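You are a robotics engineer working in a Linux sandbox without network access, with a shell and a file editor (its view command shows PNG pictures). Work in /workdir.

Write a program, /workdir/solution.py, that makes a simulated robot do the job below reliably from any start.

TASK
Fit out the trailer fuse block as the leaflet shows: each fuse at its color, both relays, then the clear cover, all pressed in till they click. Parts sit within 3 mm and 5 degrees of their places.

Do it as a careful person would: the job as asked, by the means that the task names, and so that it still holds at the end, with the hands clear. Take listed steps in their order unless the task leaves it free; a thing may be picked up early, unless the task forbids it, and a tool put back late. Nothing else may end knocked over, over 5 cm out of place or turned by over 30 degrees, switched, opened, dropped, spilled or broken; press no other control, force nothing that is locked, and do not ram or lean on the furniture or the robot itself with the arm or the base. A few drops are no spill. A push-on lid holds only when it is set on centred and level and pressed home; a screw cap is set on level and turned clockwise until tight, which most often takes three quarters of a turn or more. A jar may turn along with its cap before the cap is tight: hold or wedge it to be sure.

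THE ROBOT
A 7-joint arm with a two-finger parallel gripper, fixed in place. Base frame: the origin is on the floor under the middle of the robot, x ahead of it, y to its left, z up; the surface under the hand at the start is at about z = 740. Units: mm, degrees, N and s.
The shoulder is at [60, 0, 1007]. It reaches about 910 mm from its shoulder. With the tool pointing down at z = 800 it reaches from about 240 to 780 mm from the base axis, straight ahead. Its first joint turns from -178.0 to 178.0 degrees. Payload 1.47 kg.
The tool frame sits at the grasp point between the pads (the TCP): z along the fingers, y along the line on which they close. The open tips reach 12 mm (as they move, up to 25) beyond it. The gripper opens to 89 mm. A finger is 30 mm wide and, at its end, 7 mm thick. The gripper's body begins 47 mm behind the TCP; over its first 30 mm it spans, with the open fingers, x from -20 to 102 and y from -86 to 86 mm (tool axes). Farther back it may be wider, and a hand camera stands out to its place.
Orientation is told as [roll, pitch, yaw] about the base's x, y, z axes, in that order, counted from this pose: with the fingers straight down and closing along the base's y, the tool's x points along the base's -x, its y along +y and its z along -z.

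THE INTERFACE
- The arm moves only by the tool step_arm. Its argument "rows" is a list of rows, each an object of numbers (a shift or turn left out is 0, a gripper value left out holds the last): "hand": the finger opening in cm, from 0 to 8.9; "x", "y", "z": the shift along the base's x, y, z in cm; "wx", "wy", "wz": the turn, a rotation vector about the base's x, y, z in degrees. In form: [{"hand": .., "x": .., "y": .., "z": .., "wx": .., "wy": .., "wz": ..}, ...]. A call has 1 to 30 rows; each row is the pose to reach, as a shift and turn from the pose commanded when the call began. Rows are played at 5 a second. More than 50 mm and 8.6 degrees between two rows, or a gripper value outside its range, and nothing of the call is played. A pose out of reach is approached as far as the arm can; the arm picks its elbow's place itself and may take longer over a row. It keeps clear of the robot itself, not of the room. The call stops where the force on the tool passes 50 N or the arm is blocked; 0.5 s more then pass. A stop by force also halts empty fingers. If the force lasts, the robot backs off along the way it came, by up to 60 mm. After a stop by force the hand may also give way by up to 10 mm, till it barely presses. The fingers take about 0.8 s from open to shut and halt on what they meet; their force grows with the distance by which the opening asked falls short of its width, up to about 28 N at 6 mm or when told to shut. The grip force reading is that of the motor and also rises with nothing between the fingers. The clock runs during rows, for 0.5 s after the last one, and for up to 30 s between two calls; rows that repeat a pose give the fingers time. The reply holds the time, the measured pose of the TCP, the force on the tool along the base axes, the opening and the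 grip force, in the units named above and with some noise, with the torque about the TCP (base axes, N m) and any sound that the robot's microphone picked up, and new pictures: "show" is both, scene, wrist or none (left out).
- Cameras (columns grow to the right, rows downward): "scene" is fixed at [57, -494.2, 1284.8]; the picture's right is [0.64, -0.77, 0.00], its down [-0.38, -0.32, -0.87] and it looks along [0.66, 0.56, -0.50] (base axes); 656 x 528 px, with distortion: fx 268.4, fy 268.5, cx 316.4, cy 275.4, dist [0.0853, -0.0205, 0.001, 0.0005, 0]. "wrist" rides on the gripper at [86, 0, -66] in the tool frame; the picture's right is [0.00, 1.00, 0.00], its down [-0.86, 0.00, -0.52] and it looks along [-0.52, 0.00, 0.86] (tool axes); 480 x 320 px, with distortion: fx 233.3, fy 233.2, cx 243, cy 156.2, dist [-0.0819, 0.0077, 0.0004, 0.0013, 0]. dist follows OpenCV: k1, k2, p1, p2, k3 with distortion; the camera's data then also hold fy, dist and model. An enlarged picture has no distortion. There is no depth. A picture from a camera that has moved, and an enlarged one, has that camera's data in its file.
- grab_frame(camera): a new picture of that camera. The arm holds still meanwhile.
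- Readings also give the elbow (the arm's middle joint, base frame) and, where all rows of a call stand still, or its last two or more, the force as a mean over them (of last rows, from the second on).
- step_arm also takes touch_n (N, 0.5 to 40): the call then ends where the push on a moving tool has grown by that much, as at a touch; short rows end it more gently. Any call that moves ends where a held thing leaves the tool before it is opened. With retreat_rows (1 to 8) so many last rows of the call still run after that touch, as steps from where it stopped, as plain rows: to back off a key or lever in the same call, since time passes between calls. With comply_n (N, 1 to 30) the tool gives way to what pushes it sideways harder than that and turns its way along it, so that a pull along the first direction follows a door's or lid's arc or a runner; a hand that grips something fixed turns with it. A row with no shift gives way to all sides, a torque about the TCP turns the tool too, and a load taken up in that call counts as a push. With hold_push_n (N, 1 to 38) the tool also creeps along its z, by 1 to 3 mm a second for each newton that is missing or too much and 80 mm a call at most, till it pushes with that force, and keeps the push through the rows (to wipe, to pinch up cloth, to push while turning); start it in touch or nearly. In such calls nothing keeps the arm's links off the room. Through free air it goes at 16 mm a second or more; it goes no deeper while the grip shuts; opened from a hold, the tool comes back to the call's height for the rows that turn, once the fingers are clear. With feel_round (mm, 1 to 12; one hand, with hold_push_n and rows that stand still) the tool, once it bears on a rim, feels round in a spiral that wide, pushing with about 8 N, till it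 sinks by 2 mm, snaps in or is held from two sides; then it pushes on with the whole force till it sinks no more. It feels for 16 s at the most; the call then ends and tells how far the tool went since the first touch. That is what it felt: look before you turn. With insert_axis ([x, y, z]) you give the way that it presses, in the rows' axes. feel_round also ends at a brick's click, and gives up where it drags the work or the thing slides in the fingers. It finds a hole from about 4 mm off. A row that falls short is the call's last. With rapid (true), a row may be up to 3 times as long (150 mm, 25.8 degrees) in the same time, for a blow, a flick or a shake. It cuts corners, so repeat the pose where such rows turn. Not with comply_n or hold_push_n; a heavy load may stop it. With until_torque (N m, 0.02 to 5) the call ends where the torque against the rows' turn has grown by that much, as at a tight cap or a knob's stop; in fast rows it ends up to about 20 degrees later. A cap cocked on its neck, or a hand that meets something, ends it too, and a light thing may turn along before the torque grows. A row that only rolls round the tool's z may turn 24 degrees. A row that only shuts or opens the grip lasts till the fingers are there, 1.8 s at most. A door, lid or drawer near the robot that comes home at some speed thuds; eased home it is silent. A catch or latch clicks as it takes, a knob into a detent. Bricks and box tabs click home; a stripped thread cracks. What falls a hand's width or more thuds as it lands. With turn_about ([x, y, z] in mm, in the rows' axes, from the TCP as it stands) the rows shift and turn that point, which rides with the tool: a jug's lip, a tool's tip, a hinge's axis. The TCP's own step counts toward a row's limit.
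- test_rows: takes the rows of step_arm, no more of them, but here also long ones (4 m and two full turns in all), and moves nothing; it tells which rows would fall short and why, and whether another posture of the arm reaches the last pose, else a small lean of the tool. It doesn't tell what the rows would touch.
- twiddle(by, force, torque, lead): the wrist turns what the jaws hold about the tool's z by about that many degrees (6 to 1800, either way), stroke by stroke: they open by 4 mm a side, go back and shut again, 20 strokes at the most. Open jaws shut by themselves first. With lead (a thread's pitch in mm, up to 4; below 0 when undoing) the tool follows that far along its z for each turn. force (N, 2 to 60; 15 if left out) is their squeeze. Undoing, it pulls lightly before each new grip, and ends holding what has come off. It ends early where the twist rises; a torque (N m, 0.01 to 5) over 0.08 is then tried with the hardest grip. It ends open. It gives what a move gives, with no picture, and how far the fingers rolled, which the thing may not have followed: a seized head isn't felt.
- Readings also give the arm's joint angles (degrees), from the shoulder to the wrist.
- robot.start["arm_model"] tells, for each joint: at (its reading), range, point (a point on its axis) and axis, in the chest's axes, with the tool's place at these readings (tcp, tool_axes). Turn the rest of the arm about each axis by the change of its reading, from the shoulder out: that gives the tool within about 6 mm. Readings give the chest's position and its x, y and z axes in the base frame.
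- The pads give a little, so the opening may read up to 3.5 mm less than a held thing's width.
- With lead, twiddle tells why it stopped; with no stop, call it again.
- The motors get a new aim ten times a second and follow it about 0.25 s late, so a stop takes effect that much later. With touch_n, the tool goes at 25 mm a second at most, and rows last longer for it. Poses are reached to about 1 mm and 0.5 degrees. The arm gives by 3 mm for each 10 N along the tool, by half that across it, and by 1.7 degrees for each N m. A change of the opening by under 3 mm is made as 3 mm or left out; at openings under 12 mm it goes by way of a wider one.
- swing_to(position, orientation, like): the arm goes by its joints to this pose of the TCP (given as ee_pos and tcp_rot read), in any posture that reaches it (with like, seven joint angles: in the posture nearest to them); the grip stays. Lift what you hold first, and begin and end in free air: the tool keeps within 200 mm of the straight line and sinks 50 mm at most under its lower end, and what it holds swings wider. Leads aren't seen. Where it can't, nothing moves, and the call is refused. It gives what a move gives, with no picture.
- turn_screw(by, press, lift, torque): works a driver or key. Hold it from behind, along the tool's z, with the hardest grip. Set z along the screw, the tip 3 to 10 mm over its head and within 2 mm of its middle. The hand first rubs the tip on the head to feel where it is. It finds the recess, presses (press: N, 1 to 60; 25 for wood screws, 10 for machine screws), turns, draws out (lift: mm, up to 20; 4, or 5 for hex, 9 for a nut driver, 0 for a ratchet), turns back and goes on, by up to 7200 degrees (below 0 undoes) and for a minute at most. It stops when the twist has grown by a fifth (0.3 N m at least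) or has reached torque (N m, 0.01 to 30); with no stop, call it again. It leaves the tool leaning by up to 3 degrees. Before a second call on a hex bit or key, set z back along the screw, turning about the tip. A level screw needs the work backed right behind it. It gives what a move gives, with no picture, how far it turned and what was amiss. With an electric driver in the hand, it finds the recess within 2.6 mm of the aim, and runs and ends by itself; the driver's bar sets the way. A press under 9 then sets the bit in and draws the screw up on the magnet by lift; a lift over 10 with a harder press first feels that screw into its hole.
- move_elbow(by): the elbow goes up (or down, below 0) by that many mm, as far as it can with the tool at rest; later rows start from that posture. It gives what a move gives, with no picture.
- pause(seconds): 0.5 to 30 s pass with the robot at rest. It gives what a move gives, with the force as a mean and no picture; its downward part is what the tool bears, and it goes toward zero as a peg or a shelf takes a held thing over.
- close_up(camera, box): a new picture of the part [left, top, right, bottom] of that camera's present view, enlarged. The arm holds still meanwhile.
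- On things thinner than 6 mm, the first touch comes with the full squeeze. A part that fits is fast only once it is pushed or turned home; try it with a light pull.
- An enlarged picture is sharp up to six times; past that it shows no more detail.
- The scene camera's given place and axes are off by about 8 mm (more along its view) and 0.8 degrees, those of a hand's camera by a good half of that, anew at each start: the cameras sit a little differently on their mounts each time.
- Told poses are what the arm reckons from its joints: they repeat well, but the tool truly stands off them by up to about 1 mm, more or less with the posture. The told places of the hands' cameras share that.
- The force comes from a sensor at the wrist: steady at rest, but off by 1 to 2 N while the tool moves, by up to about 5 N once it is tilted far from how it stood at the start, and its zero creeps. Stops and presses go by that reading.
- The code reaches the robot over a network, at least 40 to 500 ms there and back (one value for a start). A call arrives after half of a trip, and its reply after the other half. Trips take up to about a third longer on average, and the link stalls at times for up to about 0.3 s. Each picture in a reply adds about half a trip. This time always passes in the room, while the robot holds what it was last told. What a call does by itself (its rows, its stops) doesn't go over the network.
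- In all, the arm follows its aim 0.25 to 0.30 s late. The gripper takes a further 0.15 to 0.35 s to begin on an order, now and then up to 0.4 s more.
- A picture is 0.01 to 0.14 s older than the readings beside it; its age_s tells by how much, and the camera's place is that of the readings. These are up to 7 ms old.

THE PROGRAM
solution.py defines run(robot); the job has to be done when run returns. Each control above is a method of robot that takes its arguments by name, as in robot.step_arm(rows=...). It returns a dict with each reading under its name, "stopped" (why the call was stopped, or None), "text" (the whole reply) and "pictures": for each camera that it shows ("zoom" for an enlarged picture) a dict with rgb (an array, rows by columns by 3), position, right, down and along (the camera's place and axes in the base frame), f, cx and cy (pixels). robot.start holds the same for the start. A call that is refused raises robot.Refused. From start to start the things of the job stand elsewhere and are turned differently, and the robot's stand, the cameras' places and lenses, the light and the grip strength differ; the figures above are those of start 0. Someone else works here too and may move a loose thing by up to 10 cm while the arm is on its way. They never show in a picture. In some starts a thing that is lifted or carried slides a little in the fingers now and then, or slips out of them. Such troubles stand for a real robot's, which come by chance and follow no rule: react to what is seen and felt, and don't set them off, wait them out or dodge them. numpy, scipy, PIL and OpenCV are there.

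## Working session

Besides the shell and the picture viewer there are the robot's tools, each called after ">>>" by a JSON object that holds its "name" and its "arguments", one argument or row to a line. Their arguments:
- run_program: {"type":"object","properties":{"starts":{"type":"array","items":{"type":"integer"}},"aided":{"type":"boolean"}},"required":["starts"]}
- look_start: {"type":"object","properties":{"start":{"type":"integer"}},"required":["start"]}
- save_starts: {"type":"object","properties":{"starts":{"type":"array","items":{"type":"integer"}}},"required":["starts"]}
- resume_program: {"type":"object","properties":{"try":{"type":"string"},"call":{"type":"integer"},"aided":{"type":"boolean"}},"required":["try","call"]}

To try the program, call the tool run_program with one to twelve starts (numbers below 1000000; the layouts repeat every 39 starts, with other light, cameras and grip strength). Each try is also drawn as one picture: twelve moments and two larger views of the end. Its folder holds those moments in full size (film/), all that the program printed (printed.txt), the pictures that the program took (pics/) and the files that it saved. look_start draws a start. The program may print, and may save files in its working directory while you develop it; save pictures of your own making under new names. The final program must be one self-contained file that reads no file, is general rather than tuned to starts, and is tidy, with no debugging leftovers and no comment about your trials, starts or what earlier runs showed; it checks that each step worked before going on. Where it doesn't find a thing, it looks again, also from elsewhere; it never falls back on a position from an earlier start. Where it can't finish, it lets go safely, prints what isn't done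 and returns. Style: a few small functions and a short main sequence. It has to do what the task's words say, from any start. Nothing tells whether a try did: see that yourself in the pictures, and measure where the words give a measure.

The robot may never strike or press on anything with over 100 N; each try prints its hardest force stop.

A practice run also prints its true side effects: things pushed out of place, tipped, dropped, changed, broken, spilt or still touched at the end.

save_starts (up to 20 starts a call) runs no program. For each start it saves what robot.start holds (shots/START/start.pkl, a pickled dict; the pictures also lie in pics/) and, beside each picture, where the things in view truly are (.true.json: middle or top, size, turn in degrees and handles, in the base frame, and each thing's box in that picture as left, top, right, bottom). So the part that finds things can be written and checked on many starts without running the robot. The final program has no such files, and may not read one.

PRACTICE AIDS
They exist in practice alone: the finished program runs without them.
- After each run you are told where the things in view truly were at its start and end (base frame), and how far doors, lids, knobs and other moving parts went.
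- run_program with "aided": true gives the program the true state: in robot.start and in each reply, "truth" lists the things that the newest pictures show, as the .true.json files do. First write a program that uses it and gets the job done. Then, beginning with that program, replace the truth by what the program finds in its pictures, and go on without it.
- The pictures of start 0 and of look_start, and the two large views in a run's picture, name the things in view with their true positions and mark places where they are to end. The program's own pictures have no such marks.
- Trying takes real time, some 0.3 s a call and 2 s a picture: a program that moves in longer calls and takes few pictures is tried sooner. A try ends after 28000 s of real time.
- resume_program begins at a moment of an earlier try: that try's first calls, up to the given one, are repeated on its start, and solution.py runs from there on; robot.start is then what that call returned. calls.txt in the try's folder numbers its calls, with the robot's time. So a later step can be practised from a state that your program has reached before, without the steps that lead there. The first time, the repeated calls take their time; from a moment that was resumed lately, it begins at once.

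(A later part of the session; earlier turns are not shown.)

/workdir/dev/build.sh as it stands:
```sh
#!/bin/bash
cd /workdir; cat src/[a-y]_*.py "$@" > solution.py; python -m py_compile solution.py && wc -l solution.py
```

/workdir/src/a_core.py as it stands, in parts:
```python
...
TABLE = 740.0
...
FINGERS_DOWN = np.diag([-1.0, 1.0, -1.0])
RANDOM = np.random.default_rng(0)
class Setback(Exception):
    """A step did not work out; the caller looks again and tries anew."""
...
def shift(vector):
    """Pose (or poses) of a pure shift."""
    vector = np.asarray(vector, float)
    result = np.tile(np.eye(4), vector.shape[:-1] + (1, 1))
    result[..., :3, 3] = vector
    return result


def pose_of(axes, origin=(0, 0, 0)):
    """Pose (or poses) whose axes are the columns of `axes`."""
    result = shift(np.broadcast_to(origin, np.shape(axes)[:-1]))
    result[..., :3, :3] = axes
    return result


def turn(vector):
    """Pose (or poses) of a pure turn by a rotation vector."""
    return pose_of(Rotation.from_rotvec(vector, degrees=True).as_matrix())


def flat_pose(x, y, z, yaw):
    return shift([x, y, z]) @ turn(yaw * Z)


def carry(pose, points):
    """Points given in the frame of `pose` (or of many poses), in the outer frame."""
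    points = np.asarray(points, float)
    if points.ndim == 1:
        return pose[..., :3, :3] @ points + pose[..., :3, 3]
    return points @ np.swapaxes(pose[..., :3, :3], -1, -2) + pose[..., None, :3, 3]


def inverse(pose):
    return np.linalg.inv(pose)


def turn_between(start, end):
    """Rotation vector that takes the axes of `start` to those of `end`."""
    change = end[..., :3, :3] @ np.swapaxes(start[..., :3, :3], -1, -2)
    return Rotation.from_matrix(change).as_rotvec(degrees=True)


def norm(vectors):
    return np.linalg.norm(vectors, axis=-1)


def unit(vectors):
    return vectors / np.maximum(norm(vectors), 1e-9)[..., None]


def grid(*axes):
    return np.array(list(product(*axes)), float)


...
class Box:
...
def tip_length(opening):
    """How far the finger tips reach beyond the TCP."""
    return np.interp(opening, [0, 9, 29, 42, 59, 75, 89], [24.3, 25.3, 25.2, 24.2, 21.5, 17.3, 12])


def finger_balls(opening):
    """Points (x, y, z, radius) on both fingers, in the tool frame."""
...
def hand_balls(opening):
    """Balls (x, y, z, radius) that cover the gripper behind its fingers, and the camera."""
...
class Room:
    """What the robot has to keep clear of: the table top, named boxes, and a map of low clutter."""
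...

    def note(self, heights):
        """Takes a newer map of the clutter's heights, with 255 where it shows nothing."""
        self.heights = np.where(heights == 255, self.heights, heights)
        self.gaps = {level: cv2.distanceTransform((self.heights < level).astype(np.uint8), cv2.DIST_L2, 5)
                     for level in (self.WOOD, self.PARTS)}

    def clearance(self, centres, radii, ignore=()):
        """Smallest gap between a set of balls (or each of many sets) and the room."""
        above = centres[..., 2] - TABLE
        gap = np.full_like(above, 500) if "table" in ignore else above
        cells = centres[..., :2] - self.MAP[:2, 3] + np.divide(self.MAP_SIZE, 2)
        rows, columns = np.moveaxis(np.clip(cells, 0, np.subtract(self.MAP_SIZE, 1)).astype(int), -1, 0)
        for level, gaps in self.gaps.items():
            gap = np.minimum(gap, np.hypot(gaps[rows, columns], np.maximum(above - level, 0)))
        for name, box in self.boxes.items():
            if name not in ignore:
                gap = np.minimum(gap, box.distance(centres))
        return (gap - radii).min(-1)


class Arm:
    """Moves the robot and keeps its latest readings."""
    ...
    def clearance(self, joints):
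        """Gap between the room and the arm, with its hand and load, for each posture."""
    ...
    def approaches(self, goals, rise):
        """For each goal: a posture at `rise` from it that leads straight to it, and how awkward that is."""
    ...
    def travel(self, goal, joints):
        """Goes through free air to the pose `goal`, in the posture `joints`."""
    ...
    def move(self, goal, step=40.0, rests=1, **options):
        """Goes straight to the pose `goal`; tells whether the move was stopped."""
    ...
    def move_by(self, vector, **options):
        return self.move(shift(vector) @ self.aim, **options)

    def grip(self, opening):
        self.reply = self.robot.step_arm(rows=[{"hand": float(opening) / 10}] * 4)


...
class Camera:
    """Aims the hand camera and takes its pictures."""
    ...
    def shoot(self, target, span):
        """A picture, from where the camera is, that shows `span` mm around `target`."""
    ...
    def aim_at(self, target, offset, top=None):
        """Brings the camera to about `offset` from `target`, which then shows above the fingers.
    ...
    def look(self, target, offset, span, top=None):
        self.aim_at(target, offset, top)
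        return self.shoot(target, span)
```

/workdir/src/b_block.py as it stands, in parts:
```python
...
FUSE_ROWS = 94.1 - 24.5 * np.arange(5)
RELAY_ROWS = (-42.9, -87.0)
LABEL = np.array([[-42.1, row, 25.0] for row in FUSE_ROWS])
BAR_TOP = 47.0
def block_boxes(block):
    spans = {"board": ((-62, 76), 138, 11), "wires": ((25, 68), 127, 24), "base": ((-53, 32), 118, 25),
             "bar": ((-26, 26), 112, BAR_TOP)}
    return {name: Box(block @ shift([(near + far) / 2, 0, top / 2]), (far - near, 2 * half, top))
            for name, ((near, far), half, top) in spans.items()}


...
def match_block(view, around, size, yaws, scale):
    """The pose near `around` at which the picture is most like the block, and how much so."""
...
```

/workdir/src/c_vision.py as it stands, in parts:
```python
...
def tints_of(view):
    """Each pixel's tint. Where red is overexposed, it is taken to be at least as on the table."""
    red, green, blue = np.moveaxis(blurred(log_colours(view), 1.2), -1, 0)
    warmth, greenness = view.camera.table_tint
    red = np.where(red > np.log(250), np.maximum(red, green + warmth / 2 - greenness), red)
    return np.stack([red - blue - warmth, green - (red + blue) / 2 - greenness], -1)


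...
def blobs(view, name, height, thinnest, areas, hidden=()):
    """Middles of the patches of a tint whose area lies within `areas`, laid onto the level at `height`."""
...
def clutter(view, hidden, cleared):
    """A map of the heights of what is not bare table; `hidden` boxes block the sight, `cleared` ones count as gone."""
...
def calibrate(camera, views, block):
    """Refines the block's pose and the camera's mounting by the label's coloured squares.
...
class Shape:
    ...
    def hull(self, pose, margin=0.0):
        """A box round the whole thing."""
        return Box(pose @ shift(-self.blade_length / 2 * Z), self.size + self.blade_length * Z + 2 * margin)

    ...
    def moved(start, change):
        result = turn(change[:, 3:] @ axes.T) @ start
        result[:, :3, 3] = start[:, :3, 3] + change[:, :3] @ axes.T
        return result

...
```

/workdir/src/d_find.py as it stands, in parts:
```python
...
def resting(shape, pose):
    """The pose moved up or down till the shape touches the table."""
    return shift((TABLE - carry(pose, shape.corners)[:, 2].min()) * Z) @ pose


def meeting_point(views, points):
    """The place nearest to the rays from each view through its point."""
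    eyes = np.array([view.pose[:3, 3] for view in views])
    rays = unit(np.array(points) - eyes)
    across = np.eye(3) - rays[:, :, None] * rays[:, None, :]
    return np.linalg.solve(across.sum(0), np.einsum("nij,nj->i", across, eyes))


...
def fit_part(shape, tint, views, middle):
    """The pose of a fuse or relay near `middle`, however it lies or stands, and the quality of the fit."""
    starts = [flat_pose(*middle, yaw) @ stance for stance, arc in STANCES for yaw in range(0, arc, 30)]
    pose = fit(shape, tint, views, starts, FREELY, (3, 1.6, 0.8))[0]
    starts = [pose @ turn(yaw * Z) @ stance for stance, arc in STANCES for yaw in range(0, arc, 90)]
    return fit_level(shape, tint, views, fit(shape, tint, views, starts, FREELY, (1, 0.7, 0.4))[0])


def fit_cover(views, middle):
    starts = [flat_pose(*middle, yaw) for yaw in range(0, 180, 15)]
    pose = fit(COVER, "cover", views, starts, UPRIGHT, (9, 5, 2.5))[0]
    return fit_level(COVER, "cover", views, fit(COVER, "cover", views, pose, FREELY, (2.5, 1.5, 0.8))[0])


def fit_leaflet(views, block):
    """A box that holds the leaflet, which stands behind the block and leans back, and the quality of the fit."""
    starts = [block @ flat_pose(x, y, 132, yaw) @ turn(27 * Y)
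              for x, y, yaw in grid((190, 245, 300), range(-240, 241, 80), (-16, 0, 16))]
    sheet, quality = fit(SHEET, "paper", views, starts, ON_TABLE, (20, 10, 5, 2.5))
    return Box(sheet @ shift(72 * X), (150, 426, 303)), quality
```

```bash
cd /workdir && cat > src/e_plan.py <<'EOF'


# ---------------------------------------------------------------- planning grasps

HOVER = 45 * Z
TIP_GAP = 0.8


@dataclass
class Transfer:
    """A way to take a part and set it down: the tool's pose in the part's frame, and where the part ends."""
    grasp: np.ndarray
    width: float
    opening: float
    goal: np.ndarray
    pick_posture: np.ndarray
    place_posture: np.ndarray


def up_across(axis):
    """The steepest upward direction that is square to `axis`."""
    return unit(Z - axis * axis[..., 2:])


def grasps_across(shape, pose, axis):
    """Tool poses, in the part's frame, that close along one of its axes: at many leans and offsets."""
    closing = pose[:3, axis]
    up = up_across(closing)
    level = np.cross(closing, up)
    sideways = np.linspace(-75, 75, 7) if shape is COVER else (0, 6, -6, 12, -12)
    lean, sign, side, lift = grid(np.radians(np.arange(-66, 67, 4)), (1, -1), sideways, (0, 5, 10, 15)).T[..., None]
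    along, across = level * np.sin(lean) - up * np.cos(lean), sign * closing
    tips = pose[:3, 3] + 8 * along + side * level + lift * up
    tools = pose_of(np.stack([np.cross(across, along), across, along], -1), tips - tip_length(shape.size[axis]) * along)
    return inverse(pose) @ tools


def kept_above(grasps, pose, floor, width, opening):
    """The grasps, shifted on the part at `pose` so that the finger tips stay above `floor`."""
    tools = pose @ grasps
    lowest = carry(tools, grid((-15, 15), (-opening / 2 - 7, opening / 2 + 7), [tip_length(width)]))[..., 2].min(1)
    up = up_across(tools[:, :3, 1])
    return inverse(pose) @ shift(up * np.maximum(floor - lowest, 0)[:, None] / up[:, 2:]) @ tools


def pad_area(shape, grasps, axis):
    """How much of the part's side lies under a finger."""
    spans = [[0] if k == axis else np.linspace(-0.47, 0.47, 31 if side > 100 else 11) * side for k, side in enumerate(shape.size)]
    x, _, z = np.moveaxis(carry(inverse(grasps), grid(*spans)), -1, 0)
    tip = tip_length(shape.size[axis])
    return ((np.abs(x) < 15) & (z < tip) & (z > tip - 35)).mean(1) * shape.size.prod() / shape.size[axis]


def hand_gaps(room, tools, opening, touching=("table",)):
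    """Gaps round the fingers, which may come close to `touching`, and round the rest of the hand."""
    fingers, hand = finger_balls(opening), hand_balls(opening)
    return (room.clearance(carry(tools, fingers[:, :3]), 0, touching),
            room.clearance(carry(tools, hand[:, :3]), hand[:, 3]))


def transfer_options(room, shape, pose, goal, floor):
    """Grasps that are free both at `pose` and at `goal`, as (cost, grasp, width, opening, goal)."""
    for axis, spare in product((0,) if shape is COVER else (0, 1), (12, 6)):
        if abs(pose[2, axis]) > 0.6 or abs(goal[2, axis]) > 0.6:
            continue
        width, opening = shape.size[axis], shape.size[axis] + spare
        grasps = grasps_across(shape, pose, axis)
        grasps = grasps[(goal @ grasps)[:, 2, 2] < -0.35]
        for frame, level in ((pose, TABLE + TIP_GAP), (goal, floor)):
            grasps = kept_above(grasps, frame, level, width, opening)
        area = pad_area(shape, grasps, axis)
        grasps, area = grasps[area > 42], area[area > 42]
        fingers, hand = np.minimum(hand_gaps(room, pose @ grasps, opening),
                                   hand_gaps(room, goal @ grasps, opening, ("table", "bar")))
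        lean = np.degrees(np.arccos(-np.array([(frame @ grasps)[:, 2, 2] for frame in (pose, goal)]).clip(-1, 1)))
        off_middle = norm(carry(grasps, 15 * Z))
        costs = (6000 / area + 6 * (6 - fingers).clip(0) + 3 * (10 - hand).clip(0) + 0.3 * lean.sum(0)
                 + 0.5 * off_middle + 3 * (12 - spare))
        for index in np.flatnonzero((fingers > 1) & (hand > 3)):
            yield costs[index], grasps[index], width, opening, goal


def plan_transfer(arm, shape, pose, goals, floor):
    """The best way to bring a part from `pose` to one of `goals`, or None."""
    options = sorted((option for goal in goals for option in transfer_options(arm.room, shape, pose, goal, floor)),
                     key=lambda option: option[0])
    reach = [norm(carry(pose @ option[1], -247 * Z) - arm.chain.shoulder) for option in options]
    options = [option for option, distance in zip(options, reach) if distance < 722]
    for first in range(0, min(len(options), 600), 100):
        batch = options[first:first + 100]
        picks, pick_costs = arm.approaches(np.array([pose @ option[1] for option in batch]), HOVER)
        places, place_costs = arm.approaches(np.array([option[4] @ option[1] for option in batch]), HOVER)
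        costs = np.array([option[0] for option in batch]) + 0.4 * (pick_costs + place_costs) + 0.05 * norm(picks - places)
        best = costs.argmin()
        if np.isfinite(costs[best]):
            return Transfer(*batch[best][1:], picks[best], places[best])
    return None


def fingertip_poses(point, leans, outward):
    """Poses of the shut fingers with their lowest edge on `point`, leaning outward by each of `leans`."""
    poses = []
    for lean, yaw in product(leans, range(0, 360, 30)):
        tool = turn(lean * np.cross(outward, Z)) @ turn(yaw * Z) @ pose_of(FINGERS_DOWN)
        corners = carry(tool, grid((-15, 15), (-7, 7), [tip_length(0)]))
        lowest = corners[corners[:, 2] < corners[:, 2].min() + 0.5].mean(0)
        poses.append(shift(point - lowest) @ tool)
    return np.array(poses)


def plan_slide(arm, shape, pose):
    """How to slide a part into the open or into reach with a finger on its top: tool pose, posture, shift."""
    outline = carry(pose, np.vstack([shape.points, shape.corners]))
    top = np.r_[pose[:2, 3], pose[2, 3] + (shape.size / 2 / np.maximum(np.abs(pose[2, :3]), 1e-6)).min()]
    outward = unit((top - arm.chain.shoulder) * [1, 1, 0])
    headings = np.radians(np.arange(0, 360, 10))
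    slides = np.vstack([length * np.c_[np.cos(headings), np.sin(headings), 0 * headings] for length in (30, 60, 110)])
    swept = outline + slides[:, None, None] * np.linspace(0.15, 1, 8)[:, None, None]
    gaps = arm.room.clearance(swept * [1, 1, 0] + (TABLE + 5) * Z, 0, ("table",))
    too_far = (norm((top + slides - arm.chain.shoulder)[:, :2]) - 680).clip(0)
    costs = too_far + 0.1 * norm(slides) - gaps[:, -1].clip(0, 25) - 2 * gaps.clip(-10, 4).sum(1)
    tools = fingertip_poses(top, (0, 15, 25, 35), outward)
    postures, awkward = arm.approaches(tools, HOVER)
    awkward += 150 * norm(tools[:, :2, 2])
    for slide in slides[np.argsort(costs)[:12]]:
        gaps = np.min([hand_gaps(arm.room, shift(share * slide) @ tools, 0) for share in (0, 0.5, 1)], (0, 1))
        total = np.where(gaps > 1.5, awkward - 10 * gaps.clip(0, 6), np.inf)
        if np.isfinite(total.min()):
            return tools[total.argmin()], postures[total.argmin()], slide
    return None
EOF
cat > src/f_job.py <<'EOF'


# ---------------------------------------------------------------- the job

@dataclass
class Part:
    name: str
    tint: str
    shape: Shape
    seat: np.ndarray

    def offset_from_seat(self, pose):
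        """How far a pose is off the seat: sideways, upward, and turned."""
        relative = inverse(self.seat) @ pose
        turned = min(norm(turn_between(relative, turn(yaw * Z))) for yaw in (0, 180))
        return norm(relative[:2, 3]), relative[2, 3], turned

    def stands_in_seat(self, pose):
        sideways, upward, turned = self.offset_from_seat(pose)
        return sideways < 4 and -4 < upward < 14 and turned < 10

    def goals(self):
        """Where the part is let go of, just short of its click."""
        return [shift(5.5 * Z) @ self.seat @ turn(yaw * Z) for yaw in (0, 180)]


class Bench:
    """Knows where the block and the loose things are."""

    def __init__(self, arm):
        self.arm, self.room, self.camera = arm, arm.room, Camera(arm)
        self.block, self.guesses, self.fitted = None, {}, []

    def find_block(self):
        """Looks around from high up till a view centred on the block confirms it."""
        self.room.boxes["leaflet"] = Box(shift([700, 0, TABLE]), (1000, 2000, 540))
        shoulder = self.arm.chain.shoulder * [1, 1, 0]
        side = np.sign(self.arm.pose[1, 3])
        for heading in side * np.array([0, 30, -30, 60, -60]):
            frame = shift(shoulder) @ turn(heading * Z) @ shift([500, 0, TABLE])
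            for _ in range(2):
                target = frame[:3, 3]
                eye = shoulder + 450 * unit(unit((target - shoulder) * [1, 1, 0]) + 0.5 * X) + 1260 * Z
                view = self.camera.look(target, eye - target, 1000)
                score, frame = match_block(view, frame, 900, range(-60, 61, 5), 5)
                score, frame = match_block(view, frame, 400, range(-4, 5), 2.5)
                if score > 0.7 and norm(frame[:3, 3] - target) < 120:
                    return frame
                if score < 0.55:
                    break
        raise Setback("the fuse block is not in sight")

    def fence(self, block):
        """Takes the block as the middle of the workplace and keeps the arm inside it."""
        self.block = block
        self.room.boxes.update(block_boxes(block))
        for name, middle in (("back", [1430, 0, 0]), ("left", [0, 1600, 0]), ("right", [0, -1750, 0])):
            self.room.boxes[name] = Box(block @ shift(middle), (2000, 2000, 4000))

    def overview(self, back=0):
        """Pictures that cover the workplace."""
        axes = self.block[:3, :3]
        return [self.camera.look(carry(self.block, [x, y, 0]), axes @ [-x / 2 - back, -0.15 * y, 430], 1000, axes @ X)
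                for x, y in ((-120, 380), (150, 380), (150, 0), (170, -360), (-120, -360), (-120, 0))]

    def read_label(self):
        """Views the label from several sides; returns its colours in the order of the sockets."""
        axes, label = self.block[:3, :3], carry(self.block, LABEL.mean(0))
        views = []
        for aside, offset, spin in ((100, [0, 0, 220], 0), (-100, [0, 0, 220], 0), (0, [-20, -80, 180], -70),
                                    (0, [-70, 0, 320], 0), (0, [-20, 80, 180], 70)):
            self.camera.aim_at(label + axes @ Y * aside, axes @ offset, carry(turn(spin * Z), axes @ X))
            views.append(self.camera.shoot(label, 150))
        block, colours = calibrate(self.camera, views, self.block)
        self.fence(block)
        return colours

    def get_bearings(self):
        """Finds the block, the leaflet and the loose things; returns the parts in the order of fitting."""
        self.fence(self.find_block())
        self.room.boxes["leaflet"] = Box(self.block @ shift([310, 0, 0]), (400, 900, 540))
        views = self.overview()
        self.camera.table_tint += np.median([tints_of(view)[::4, ::4] for view in views], (0, 1, 2))
        colours = self.read_label()
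        leaflet, quality = fit_leaflet(views, self.block)
        if quality > 0.4:
            self.room.boxes["leaflet"] = leaflet
        self.take_stock(views)
        seat = lambda row, height: self.block @ shift([0, row, height])
        return ([Part(f"{colour} fuse", colour, FUSE, seat(row, 51.5)) for colour, row in zip(colours, FUSE_ROWS)]
                + [Part(f"relay {n + 1}", "relay", RELAY, seat(row, 54.2)) for n, row in enumerate(RELAY_ROWS)]
                + [Part("cover", "cover", COVER, seat(0, 50.5))])

    def sightings(self, view, tint):
        """Places where a view shows something that may be a loose part of this tint."""
        label = Box(self.block @ shift(LABEL[0] * [1, 0, 1]), (26, 240, 1))
        hidden = [label, *(self.room.boxes[name] for name in ("leaflet", *self.fitted))]
        if tint == "cover":
            return blobs(view, tint, TABLE + 35, 15, (3000, 40000), hidden[1:2])
        return blobs(view, tint, TABLE + 15, *((12, (400, 2600)) if tint == "relay" else (5, (120, 1600))), hidden)

    def map_clutter(self, view, cleared=()):
        names = ("leaflet", "cover", "board", "wires", "base", "bar", *self.fitted)
        boxes = [self.room.boxes[name] for name in names if name in self.room.boxes]
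        self.room.note(clutter(view, [Box(box.pose, np.add(box.size, 3)) for box in boxes], cleared))
        for box in boxes:
            self.room.wipe(box)

    def take_stock(self, views):
        """Notes where parts may lie, the likeliest places first, and what else is on the table."""
        for tint in (*FUSE_COLOURS, "relay", "cover"):
            places = [place for view in views for place in self.sightings(view, tint)]
            local = [carry(inverse(self.block), place) for place in places]
            doubt = [(abs(x) < 60 and abs(y) < 120) + 2 * (abs(x - 30) > 320 or abs(y) > 580) for x, y, _ in local]
            self.guesses[tint] = []
            for index in np.argsort(doubt, kind="stable"):
                if all(norm(places[index] - known) > 35 for known in self.guesses[tint]):
                    self.guesses[tint].append(places[index])
        if self.guesses["cover"]:
            starts = [flat_pose(*place[:2], TABLE + 25.5, yaw) for place in self.guesses["cover"] for yaw in range(0, 180, 20)]
            pose = fit(COVER, "cover", views, starts, ON_TABLE, (20, 10, 5, 2.5))[0]
            self.room.boxes["cover"] = COVER.hull(pose, 2)
            self.guesses["cover"].insert(0, pose[:3, 3])
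        for view in views:
            self.map_clutter(view)

    def inspect(self, part, guess):
        """Looks at a place from three sides; returns the pose of the part there, or None."""
        nearest = lambda view, place: min(self.sightings(view, part.tint), key=lambda seen: norm(seen - place), default=None)
        span, height = (290, 370) if part.shape is COVER else (90, 330)
        for _ in range(3):
            wide = self.camera.look(guess, height * Z, 1000)
            guess, aimed = nearest(wide, guess), guess
            if guess is None:
                return None
            if norm((guess - aimed)[:2]) < 35:
                break
        outward = unit((guess - self.arm.chain.shoulder) * [1, 1, 0])
        views = [self.camera.shoot(guess, span)]
        views += [self.camera.look(guess, side * np.cross(Z, outward) - 50 * outward + (height - 80) * Z, span)
                  for side in (125, -125)]
        seen = [(view, place) for view in views if (place := nearest(view, guess)) is not None]
        middle = meeting_point(*zip(*seen)) if len(seen) > 1 else guess
        if part.shape is COVER:
            pose, quality = fit_cover(views, middle - 25 * Z)
            self.room.boxes.pop("cover", None)
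        else:
            pose, quality = fit_part(part.shape, part.tint, views, middle - (0.35 * part.shape.size[1]) * Z)
        if quality < 0.33:
            return None
        self.map_clutter(wide, [part.shape.hull(pose, 2)])
        return pose

    def locate(self, part):
        """The part's pose; where it is not at any noted place, the whole workplace is searched anew."""
        for back in (None, 0, 120):
            if back is not None:
                self.take_stock(self.overview(back))
            guesses = self.guesses[part.tint]
            while guesses:
                pose = self.inspect(part, guesses.pop(0))
                if pose is not None:
                    guesses.insert(0, pose[:3, 3])
                    return pose
        return None

    def free_spots(self, shape):
        """Poses flat on the open table before the block, the roomiest first, with the blades pointing sideways."""
        poses = np.array([self.block @ flat_pose(x, y, shape.size[1] / 2, yaw) @ LYING
                          for x, y, yaw in grid(range(-210, -100, 20), range(-330, 331, 30), (0, 180))])
        behind = carry(poses, [[0, 0, 0], [0, 0, 45], [0, 0, 90]])
        gaps = self.room.clearance(behind, np.array([0, -5, -10]), ("table",))
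        radius = norm(poses[:, :2, 3] - self.arm.chain.shoulder[:2])
        return poses[np.argsort(0.1 * np.abs(radius - 400) - gaps.clip(0, 60) + RANDOM.uniform(0, 4, len(poses)))]


def touch_down(arm, goal, beyond, force):
    """Lowers the tool to `goal` and `beyond` mm past it, till it touches; returns its height over `goal`."""
    if not arm.move(shift(10 * Z) @ goal, step=5, touch_n=force + 3):
        arm.move(shift(-beyond * Z) @ goal, step=1.5, touch_n=force)
    return (arm.pose - goal)[2, 3]


def check_place(bench, part, pose):
    """Looks at the part from where the hand hovers; returns its exact pose, unless it has been moved."""
    view = bench.camera.shoot(pose[:3, 3], 1.2 * part.shape.size.max() + 30)
    seen, quality = fit(part.shape, part.tint, [view], [pose] * 3, ON_TABLE, (2, 1, 0.4))
    if quality < 0.3 or norm((seen - pose)[:3, 3]) > 4 or norm(turn_between(seen, pose)) > 5:
        raise Setback(f"the {part.name} is no longer where it was")
    return seen


def seen_in_hand(bench, part, expected):
    """The held part's pose in the tool's frame, as the camera sees it, and the quality of the fit."""
    tool = bench.arm.pose
    view = bench.camera.shoot((tool @ expected)[:3, 3], 70)
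    pose, quality = fit(part.shape, part.tint, [view], [tool @ expected] * 6, (1, 0.3, 1, 0, 1, 0), (2.5, 1.2, 0.6, 0.3), tool[:3, :3])
    return inverse(tool) @ pose, quality


def check_grip(arm, width):
    if not width - 4 < arm.opening < width + 2.5:
        raise Setback(f"the fingers stand {arm.opening:.0f} mm apart instead of {width:.0f}")


def pick_up(bench, part, pose, plan):
    """Grips the part; returns its pose in the tool's frame."""
    arm = bench.arm
    arm.travel(shift(HOVER) @ pose @ plan.grasp, plan.pick_posture)
    arm.grip(plan.opening)
    pose = check_place(bench, part, pose)
    goal = pose @ plan.grasp
    arm.move(shift(HOVER) @ goal)
    tip_height = carry(goal, finger_balls(plan.opening)[:, :3])[:, 2].min() - TABLE
    to_table = tip_height < 2.5
    height = touch_down(arm, goal, tip_height + 3 if to_table else 0, 3)
    if height > 2.5:
        raise Setback(f"the fingers met something beside the {part.name}")
    if to_table:
        pose = shift((height + tip_height) * Z) @ pose
        arm.move_by(tip_height * Z)
    arm.grip(0)
    check_grip(arm, plan.width)
    held = inverse(arm.pose) @ pose
    held[1, 3] = 0
    arm.load = np.c_[carry(held, np.linspace(-0.4, 0.4, 5)[:, None] * part.shape.size * Y), [part.shape.size[0] * 0.75] * 5]
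    return held


def carry_over(bench, part, plan, held):
    """Carries the part to above its goal; returns its pose in the tool's frame, allowing for a slide."""
    arm = bench.arm
    before = seen_in_hand(bench, part, held)[0] if part.shape is not COVER else None
    if arm.move_by(HOVER, step=5, touch_n=30):
        raise Setback(f"lifting the {part.name} was stopped: {arm.reply['stopped']}")
    arm.travel(shift(HOVER) @ plan.goal @ inverse(held), plan.place_posture)
    check_grip(arm, plan.width)
    if before is not None:
        after, quality = seen_in_hand(bench, part, before)
        slide = after @ inverse(before)
        if quality > 0.3 and (norm((after - before)[:3, 3]) > 1.2 or norm(turn_between(before, after)) > 2.5):
            return slide @ held
    return held


def release(arm, opening):
    arm.grip(opening)
    arm.load = np.zeros((0, 4))
    arm.move_by(HOVER, step=15)


def insert(bench, part, plan, held):
    """Lowers the held part into its socket, trying a little to each side where it does not go in."""
    arm = bench.arm
    for x, y in ((0, 0), (0, 1.5), (0, -1.5), (1.5, 0), (-1.5, 0), (0, 3), (0, -3)):
        goal = plan.goal @ shift([x, y, 0]) @ inverse(held)
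        arm.move(shift((arm.aim - goal)[2, 3] * Z) @ goal)
        height = touch_down(arm, goal, 0, 7)
        check_grip(arm, plan.width)
        if height < 5.5:
            arm.move_by(0.5 * Z)
            return release(arm, plan.opening)
        arm.move_by(7 * Z)
    raise Setback(f"the {part.name} does not go in")


def press_home(bench, part):
    """Presses the part in with the shut fingers till it clicks, and feels how deep it sits."""
    arm = bench.arm
    top = part.seat @ shift((part.shape.size[2] / 2 + tip_length(0)) * Z)
    tools = np.array([top @ turn(yaw * Z) @ pose_of(FINGERS_DOWN) for yaw in (0, 180)])
    postures, costs = arm.approaches(tools, HOVER)
    costs += 10 * (15 - hand_gaps(bench.room, tools, 0)[1]).clip(0)
    goal = tools[costs.argmin()]
    arm.grip(0)
    arm.travel(shift(HOVER) @ goal, postures[costs.argmin()])
    height = touch_down(arm, shift(4 * Z) @ goal, 7, 3) + 4
    clicked = False
    for force in (30, 40):
        if not clicked and -2.5 < height < 13:
            arm.move_by(-30 * Z, step=1.5, touch_n=force)
            clicked, height = "heard" in arm.reply["text"], (arm.pose - goal)[2, 3]
    arm.move(shift(HOVER) @ goal)
    if not clicked and abs(height) > 1.5:
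        raise Setback(f"the {part.name} did not click")


def slide_out(bench, part, pose):
    """Slides a part that the fingers cannot get round into the open."""
    arm, plan = bench.arm, plan_slide(bench.arm, part.shape, pose)
    if plan is None:
        raise Setback(f"the {part.name} is out of reach")
    tool, posture, slide = plan
    arm.grip(0)
    arm.travel(shift(HOVER) @ tool, posture)
    if abs(touch_down(arm, tool, 6, 3)) < 5:
        arm.move_by(slide, step=5, hold_push_n=5, insert_axis=[0, 0, -1])
        bench.guesses[part.tint][0] = pose[:3, 3] + slide
    arm.move_by(HOVER)


def lay_out(bench, part, pose):
    """Lays a part where it can be taken the right way for its socket; tells whether there was a way to."""
    arm, shape = bench.arm, part.shape
    for spot in bench.free_spots(shape)[:4]:
        goals = [resting(shape, spot @ turn(roll * Z)) for roll in (0, 90, 180, 270)]
        plan = plan_transfer(arm, shape, pose, goals[::2] if abs(pose[2, 0]) < 0.6 else goals, TABLE + 2)
        if plan and plan_transfer(arm, shape, plan.goal, part.goals(), TABLE + BAR_TOP + 1.5):
            held = carry_over(bench, part, plan, pick_up(bench, part, pose, plan))
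            touch_down(arm, plan.goal @ inverse(held), 4, 3)
            bench.guesses[part.tint][0] = plan.goal[:3, 3]
            release(arm, plan.opening + 4)
            return True
    return False


def let_go(bench):
    """After a setback: sets down what the fingers hold, and lifts the hand clear."""
    arm = bench.arm
    if len(arm.load) and arm.opening > 5:
        arm.move_by(-150 * Z, step=5, touch_n=4)
    if len(arm.load) or arm.opening > 5:
        arm.grip(min(arm.opening + 8, 89))
    arm.load = np.zeros((0, 4))
    arm.move_by(max(0, TABLE + 130 - arm.pose[2, 3]) * Z, step=15)


def install(bench, part):
    """Brings one part into its socket and presses it home; tells whether that succeeded."""
    for _ in range(10):
        try:
            pose = bench.locate(part)
            if pose is None:
                return False
            if not part.stands_in_seat(pose):
                plan = plan_transfer(bench.arm, part.shape, pose, part.goals(), TABLE + BAR_TOP + 1.5)
                if plan is None:
                    if part.shape is COVER or not lay_out(bench, part, pose):
                        slide_out(bench, part, pose)
                    continue
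                insert(bench, part, plan, carry_over(bench, part, plan, pick_up(bench, part, pose, plan)))
                bench.guesses[part.tint][0] = part.seat[:3, 3]
            press_home(bench, part)
        except Setback as setback:
            print(f"{part.name}: {setback}")
            let_go(bench)
        else:
            bench.guesses[part.tint].pop(0)
            bench.room.boxes[part.name] = Box(part.seat, part.shape.size)
            bench.fitted.append(part.name)
            return True
    return False


def run(robot):
    bench = Bench(Arm(robot, Room()))
    parts = bench.get_bearings()
    missing = [part.name for part in parts if not install(bench, part)]
    let_go(bench)
    print("Not done: " + ", ".join(missing) if missing else "The fuse block is fitted out.")
EOF
python - <<'EOF'
s=open('/workdir/src/a_core.py').read()
s=s.replace('''    def note(self, heights):
        """Takes a newer map of the clutter's heights, with 255 where it shows nothing."""
        self.heights = np.where(heights == 255, self.heights, heights)
''','''    def cells(self, points):
        cells = points[..., :2] - self.MAP[:2, 3] + np.divide(self.MAP_SIZE, 2)
        return np.clip(cells, 0, np.subtract(self.MAP_SIZE, 1)).astype(np.int32)

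    def note(self, heights, boxes=()):
        """Takes a newer map of the clutter's heights, with 255 where it shows nothing; `boxes` stand for themselves."""
        self.heights = np.where(heights == 255, self.heights, heights)
        for box in boxes:
            cv2.fillConvexPoly(self.heights, cv2.convexHull(self.cells(box.corners())[:, ::-1].copy()), 0)
''').replace('''        cells = centres[..., :2] - self.MAP[:2, 3] + np.divide(self.MAP_SIZE, 2)
        rows, columns = np.moveaxis(np.clip(cells, 0, np.subtract(self.MAP_SIZE, 1)).astype(int), -1, 0)
''','''        rows, columns = np.moveaxis(self.cells(centres), -1, 0)
''')
open('/workdir/src/a_core.py','w').write(s)
s=open('/workdir/src/f_job.py').read()
s=s.replace('''        self.room.note(clutter(view, [Box(box.pose, np.add(box.size, 3)) for box in boxes], cleared))
        for box in boxes:
            self.room.wipe(box)
''','''        boxes = [Box(box.pose, np.add(box.size, 4)) for box in boxes]
        self.room.note(clutter(view, boxes, cleared), [Box(box.pose, np.add(box.size, 6)) for box in boxes])
''')
open('/workdir/src/f_job.py','w').write(s)
EOF
cat > dev/tail_debug.py <<'EOF'


# ---- debug harness
import pickle, functools, time as _time, traceback
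_LOG=open('log.txt','w'); _PICS=[]; _STATE={}
def _fmt(x):
    if isinstance(x,np.ndarray):
        if x.shape==(4,4): return 'P(%s r%s)'%(x[:3,3].round(1).tolist(),turn_between(np.eye(4),x).round(0).astype(int).tolist())
        return str(x.round(1).tolist()) if x.size<10 else 'arr%s'%(x.shape,)
    if isinstance(x,(float,np.floating)): return '%.2f'%x
    if isinstance(x,(tuple,list)): return '('+', '.join(_fmt(y) for y in x[:4])+')'
    if isinstance(x,Part): return x.name
    if isinstance(x,Transfer): return 'T(grasp %s z%s w%.0f o%.0f goal %s q%s q%s)'%(carry(x.grasp,25*Z).round(1).tolist(),x.grasp[:3,2].round(2).tolist(),x.width,x.opening,_fmt(x.goal),x.pick_posture.round().astype(int).tolist(),x.place_posture.round().astype(int).tolist())
    if isinstance(x,(str,int,bool,type(None))): return str(x)
    return ''
def _say(*a): print(*a,file=_LOG,flush=True)
def _trace(owner,name,args=True):
    f=owner[name] if isinstance(owner,dict) else getattr(owner,name)
    @functools.wraps(f)
    def g(*a,**k):
        t=_time.process_time()
        try: r=f(*a,**k)
        except Setback as e: _say(name,'!!',e); raise
        _say(name,*[_fmt(x) for x in a if args and _fmt(x)],'->',_fmt(r),'[pic %d call %d cpu %.1f]'%(len(_PICS),_STATE['n'],_time.process_time()-t)); _STATE.setdefault('ev',[]).append((name,len(_PICS),r if name in('fit_part','fit_cover','check_place','seen_in_hand') else None)); return r
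    if isinstance(owner,dict): owner[name]=g
    else: setattr(owner,name,g)
for _n in 'match_block calibrate fit_leaflet fit_part fit_cover plan_transfer plan_slide seen_in_hand pick_up carry_over'.split(): _trace(globals(),_n,False)
for _n in 'touch_down check_place insert press_home slide_out lay_out install'.split(): _trace(globals(),_n)
_trace(Bench,'inspect')
class _Robot:
    def __init__(s,r): s._r=r; s.start=r.start; s.Refused=r.Refused; _STATE['n']=0
    def __getattr__(s,n):
        f=getattr(s._r,n)
        def g(**k):
            _STATE['n']+=1
            r=f(**k)
            if n=='close_up': _PICS.append((r['pictures']['zoom'],_STATE['bench'].arm.pose,r.get('truth')))
            else:
                ex=[l[:110] for l in r['text'].split('\n') if l.split(':')[0] not in('time','ee_pos','tcp_rot','contact_force','wrist_torque','grip_width','finger_force','joint angles','elbow','chest position','chest axes',"joints allow a turn about the tool's z of",'stops so far','mean force')]
                _say('    .',_STATE['n'],n[:5],{a:b for a,b in k.items() if a not in('rows','position','orientation','like')} or '',r['time'],r['ee_pos'],r['tcp_rot'],'F',r['contact_force'],'w',r['grip_width'],np.round(r['joint angles']).astype(int).tolist(),ex or '')
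            return r
        return g
_init=Bench.__init__
def _binit(s,*a): _STATE['bench']=s; _init(s,*a)
Bench.__init__=_binit
_run=run
def run(robot):
    try: globals().get('_experiment',_run)(_Robot(robot))
    finally:
        b=_STATE['bench']
        pickle.dump(dict(pics=_PICS,block=b.block,correction=b.camera.correction,tint=b.camera.table_tint,ev=_STATE.get('ev'),heights=b.room.heights,boxes={k:(v.pose,v.size) for k,v in b.room.boxes.items()}),open('data.pkl','wb'))
EOF
dev/build.sh dev/tail_debug.py
```

```text
1253 solution.py
```

>>> {"name": "run_program", "arguments": {
  "starts": [0],
  "aided": true
}}

```text
start 0: the program ran to its end; ended at 3484 s after 2153 calls; force stops 0; side effects: none; picture: runs/010_start0/film.png
truly, at the start (base frame, mm): red fuse middle [463.0, 339.0, 744.0], turned -7.0 degrees; yellow fuse middle [382.0, 258.0, 744.0], turned -37.0 degrees; green fuse middle [460.0, 55.0, 744.0], turned 67.0 degrees; orange fuse middle [612.0, 119.0, 744.0], turned 119.0 degrees; blue fuse middle [310.0, 20.0, 744.0], turned 44.0 degrees; relay middle [342.0, -186.0, 752.0], turned -71.0 degrees; relay middle [404.0, -367.0, 752.0], turned -171.0 degrees; fuse block cover middle [650.0, -481.0, 765.0], turned 73.0 degrees; purple fuse middle [552.0, 173.0, 765.0], turned -81.0 degrees; fuse holder middle [555.0, 156.0, 750.0], turned -81.0 degrees
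truly, at the end (base frame, mm): red fuse middle [531.0, -123.0, 794.0], turned -90.0 degrees; yellow fuse middle [531.0, -96.0, 787.0], turned -90.0 degrees; green fuse middle [532.0, -46.0, 793.0], turned 90.0 degrees; orange fuse middle [531.0, -222.0, 788.0], turned 91.0 degrees; blue fuse middle [531.0, -72.0, 786.0], turned 90.0 degrees; relay middle [531.0, -190.0, 801.0], turned -81.0 degrees; relay middle [521.0, -155.0, 798.0], turned -106.0 degrees; fuse block cover middle [650.0, -481.0, 765.0], turned 73.0 degrees; relay holder middle [505.0, -380.0, 750.0], turned -90.0 degrees
 the green fuse did not click
green fuse: the green fuse did not click
green fuse: the green fuse did not click
green fuse: the green fuse did not click
green fuse: the green fuse did not click
blue fuse: the blue fuse does not go in
blue fuse: the blue fuse did not click
blue fuse: the blue fuse did not click
blue fuse: the blue fuse did not click
blue fuse: the blue fuse did not click
blue fuse: the blue fuse did not click
blue fuse: the blue fuse did not click
yellow fuse: the yellow fuse did not click
yellow fuse: the yellow fuse did not click
yellow fuse: the yellow fuse did not click
yellow fuse: the yellow fuse did not click
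yellow fuse: the yellow fuse did not click
yellow fuse: the yellow fuse did not click
yellow fuse: the yellow fuse did not click
yellow fuse: the yellow fuse did not click
yellow fuse: the yellow fuse did not click
yellow fuse: the yellow fuse did not click
red fuse: the fingers stand 0 mm apart instead of 29
red fuse: the red fuse did not click
red fuse: the red fuse did not click
red fuse: the red fuse did not click
red fuse: the red fuse did not click
red fuse: the red fuse did not click
red fuse: the red fuse did not click
red fuse: the red fuse did not click
red fuse: the red fuse did not click
red fuse: the red fuse did not click
orange fuse: the orange fuse does not go in
orange fuse: the fingers met something beside the orange fuse
orange fuse: the fingers met something beside the orange fuse
orange fuse: the fingers met something beside the orange fuse
orange fuse: the fingers met something beside the orange fuse
orange fuse: the fingers met something beside the orange fuse
orange fuse: the fingers met something beside the orange fuse
orange fuse: the fingers met something beside the orange fuse
orange fuse: the fingers met something beside the orange fuse
relay 1: the relay 1 does not go in
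relay 1: the relay 1 did not click
relay 1: no place to look from
relay 1: no place to look from
relay 1: no place to look from
cover: the cover is no longer where it was
cover: the cover is no longer where it was
cover: the cover is no longer where it was
cover: the cover is no longer where it was
cover: the cover is no longer where it was
cover: the cover is no longer where it was
cover: the cover is no longer where it was
cover: the cover is no longer where it was
cover: the cover is no longer where it was
cover: the cover is no longer where it was
Not done: green fuse, yellow fuse, red fuse, orange fuse, relay 1, relay 2, cover
```

```bash
cd /workdir && ls && wc -l src/*.py
```

```text
__pycache__
dev
pics
runs
shots
solution.py
src
start0
tools_list.py
  407 src/a_core.py
   44 src/b_block.py
  209 src/c_vision.py
   53 src/d_find.py
  130 src/e_plan.py
  359 src/f_job.py
 1202 total
```

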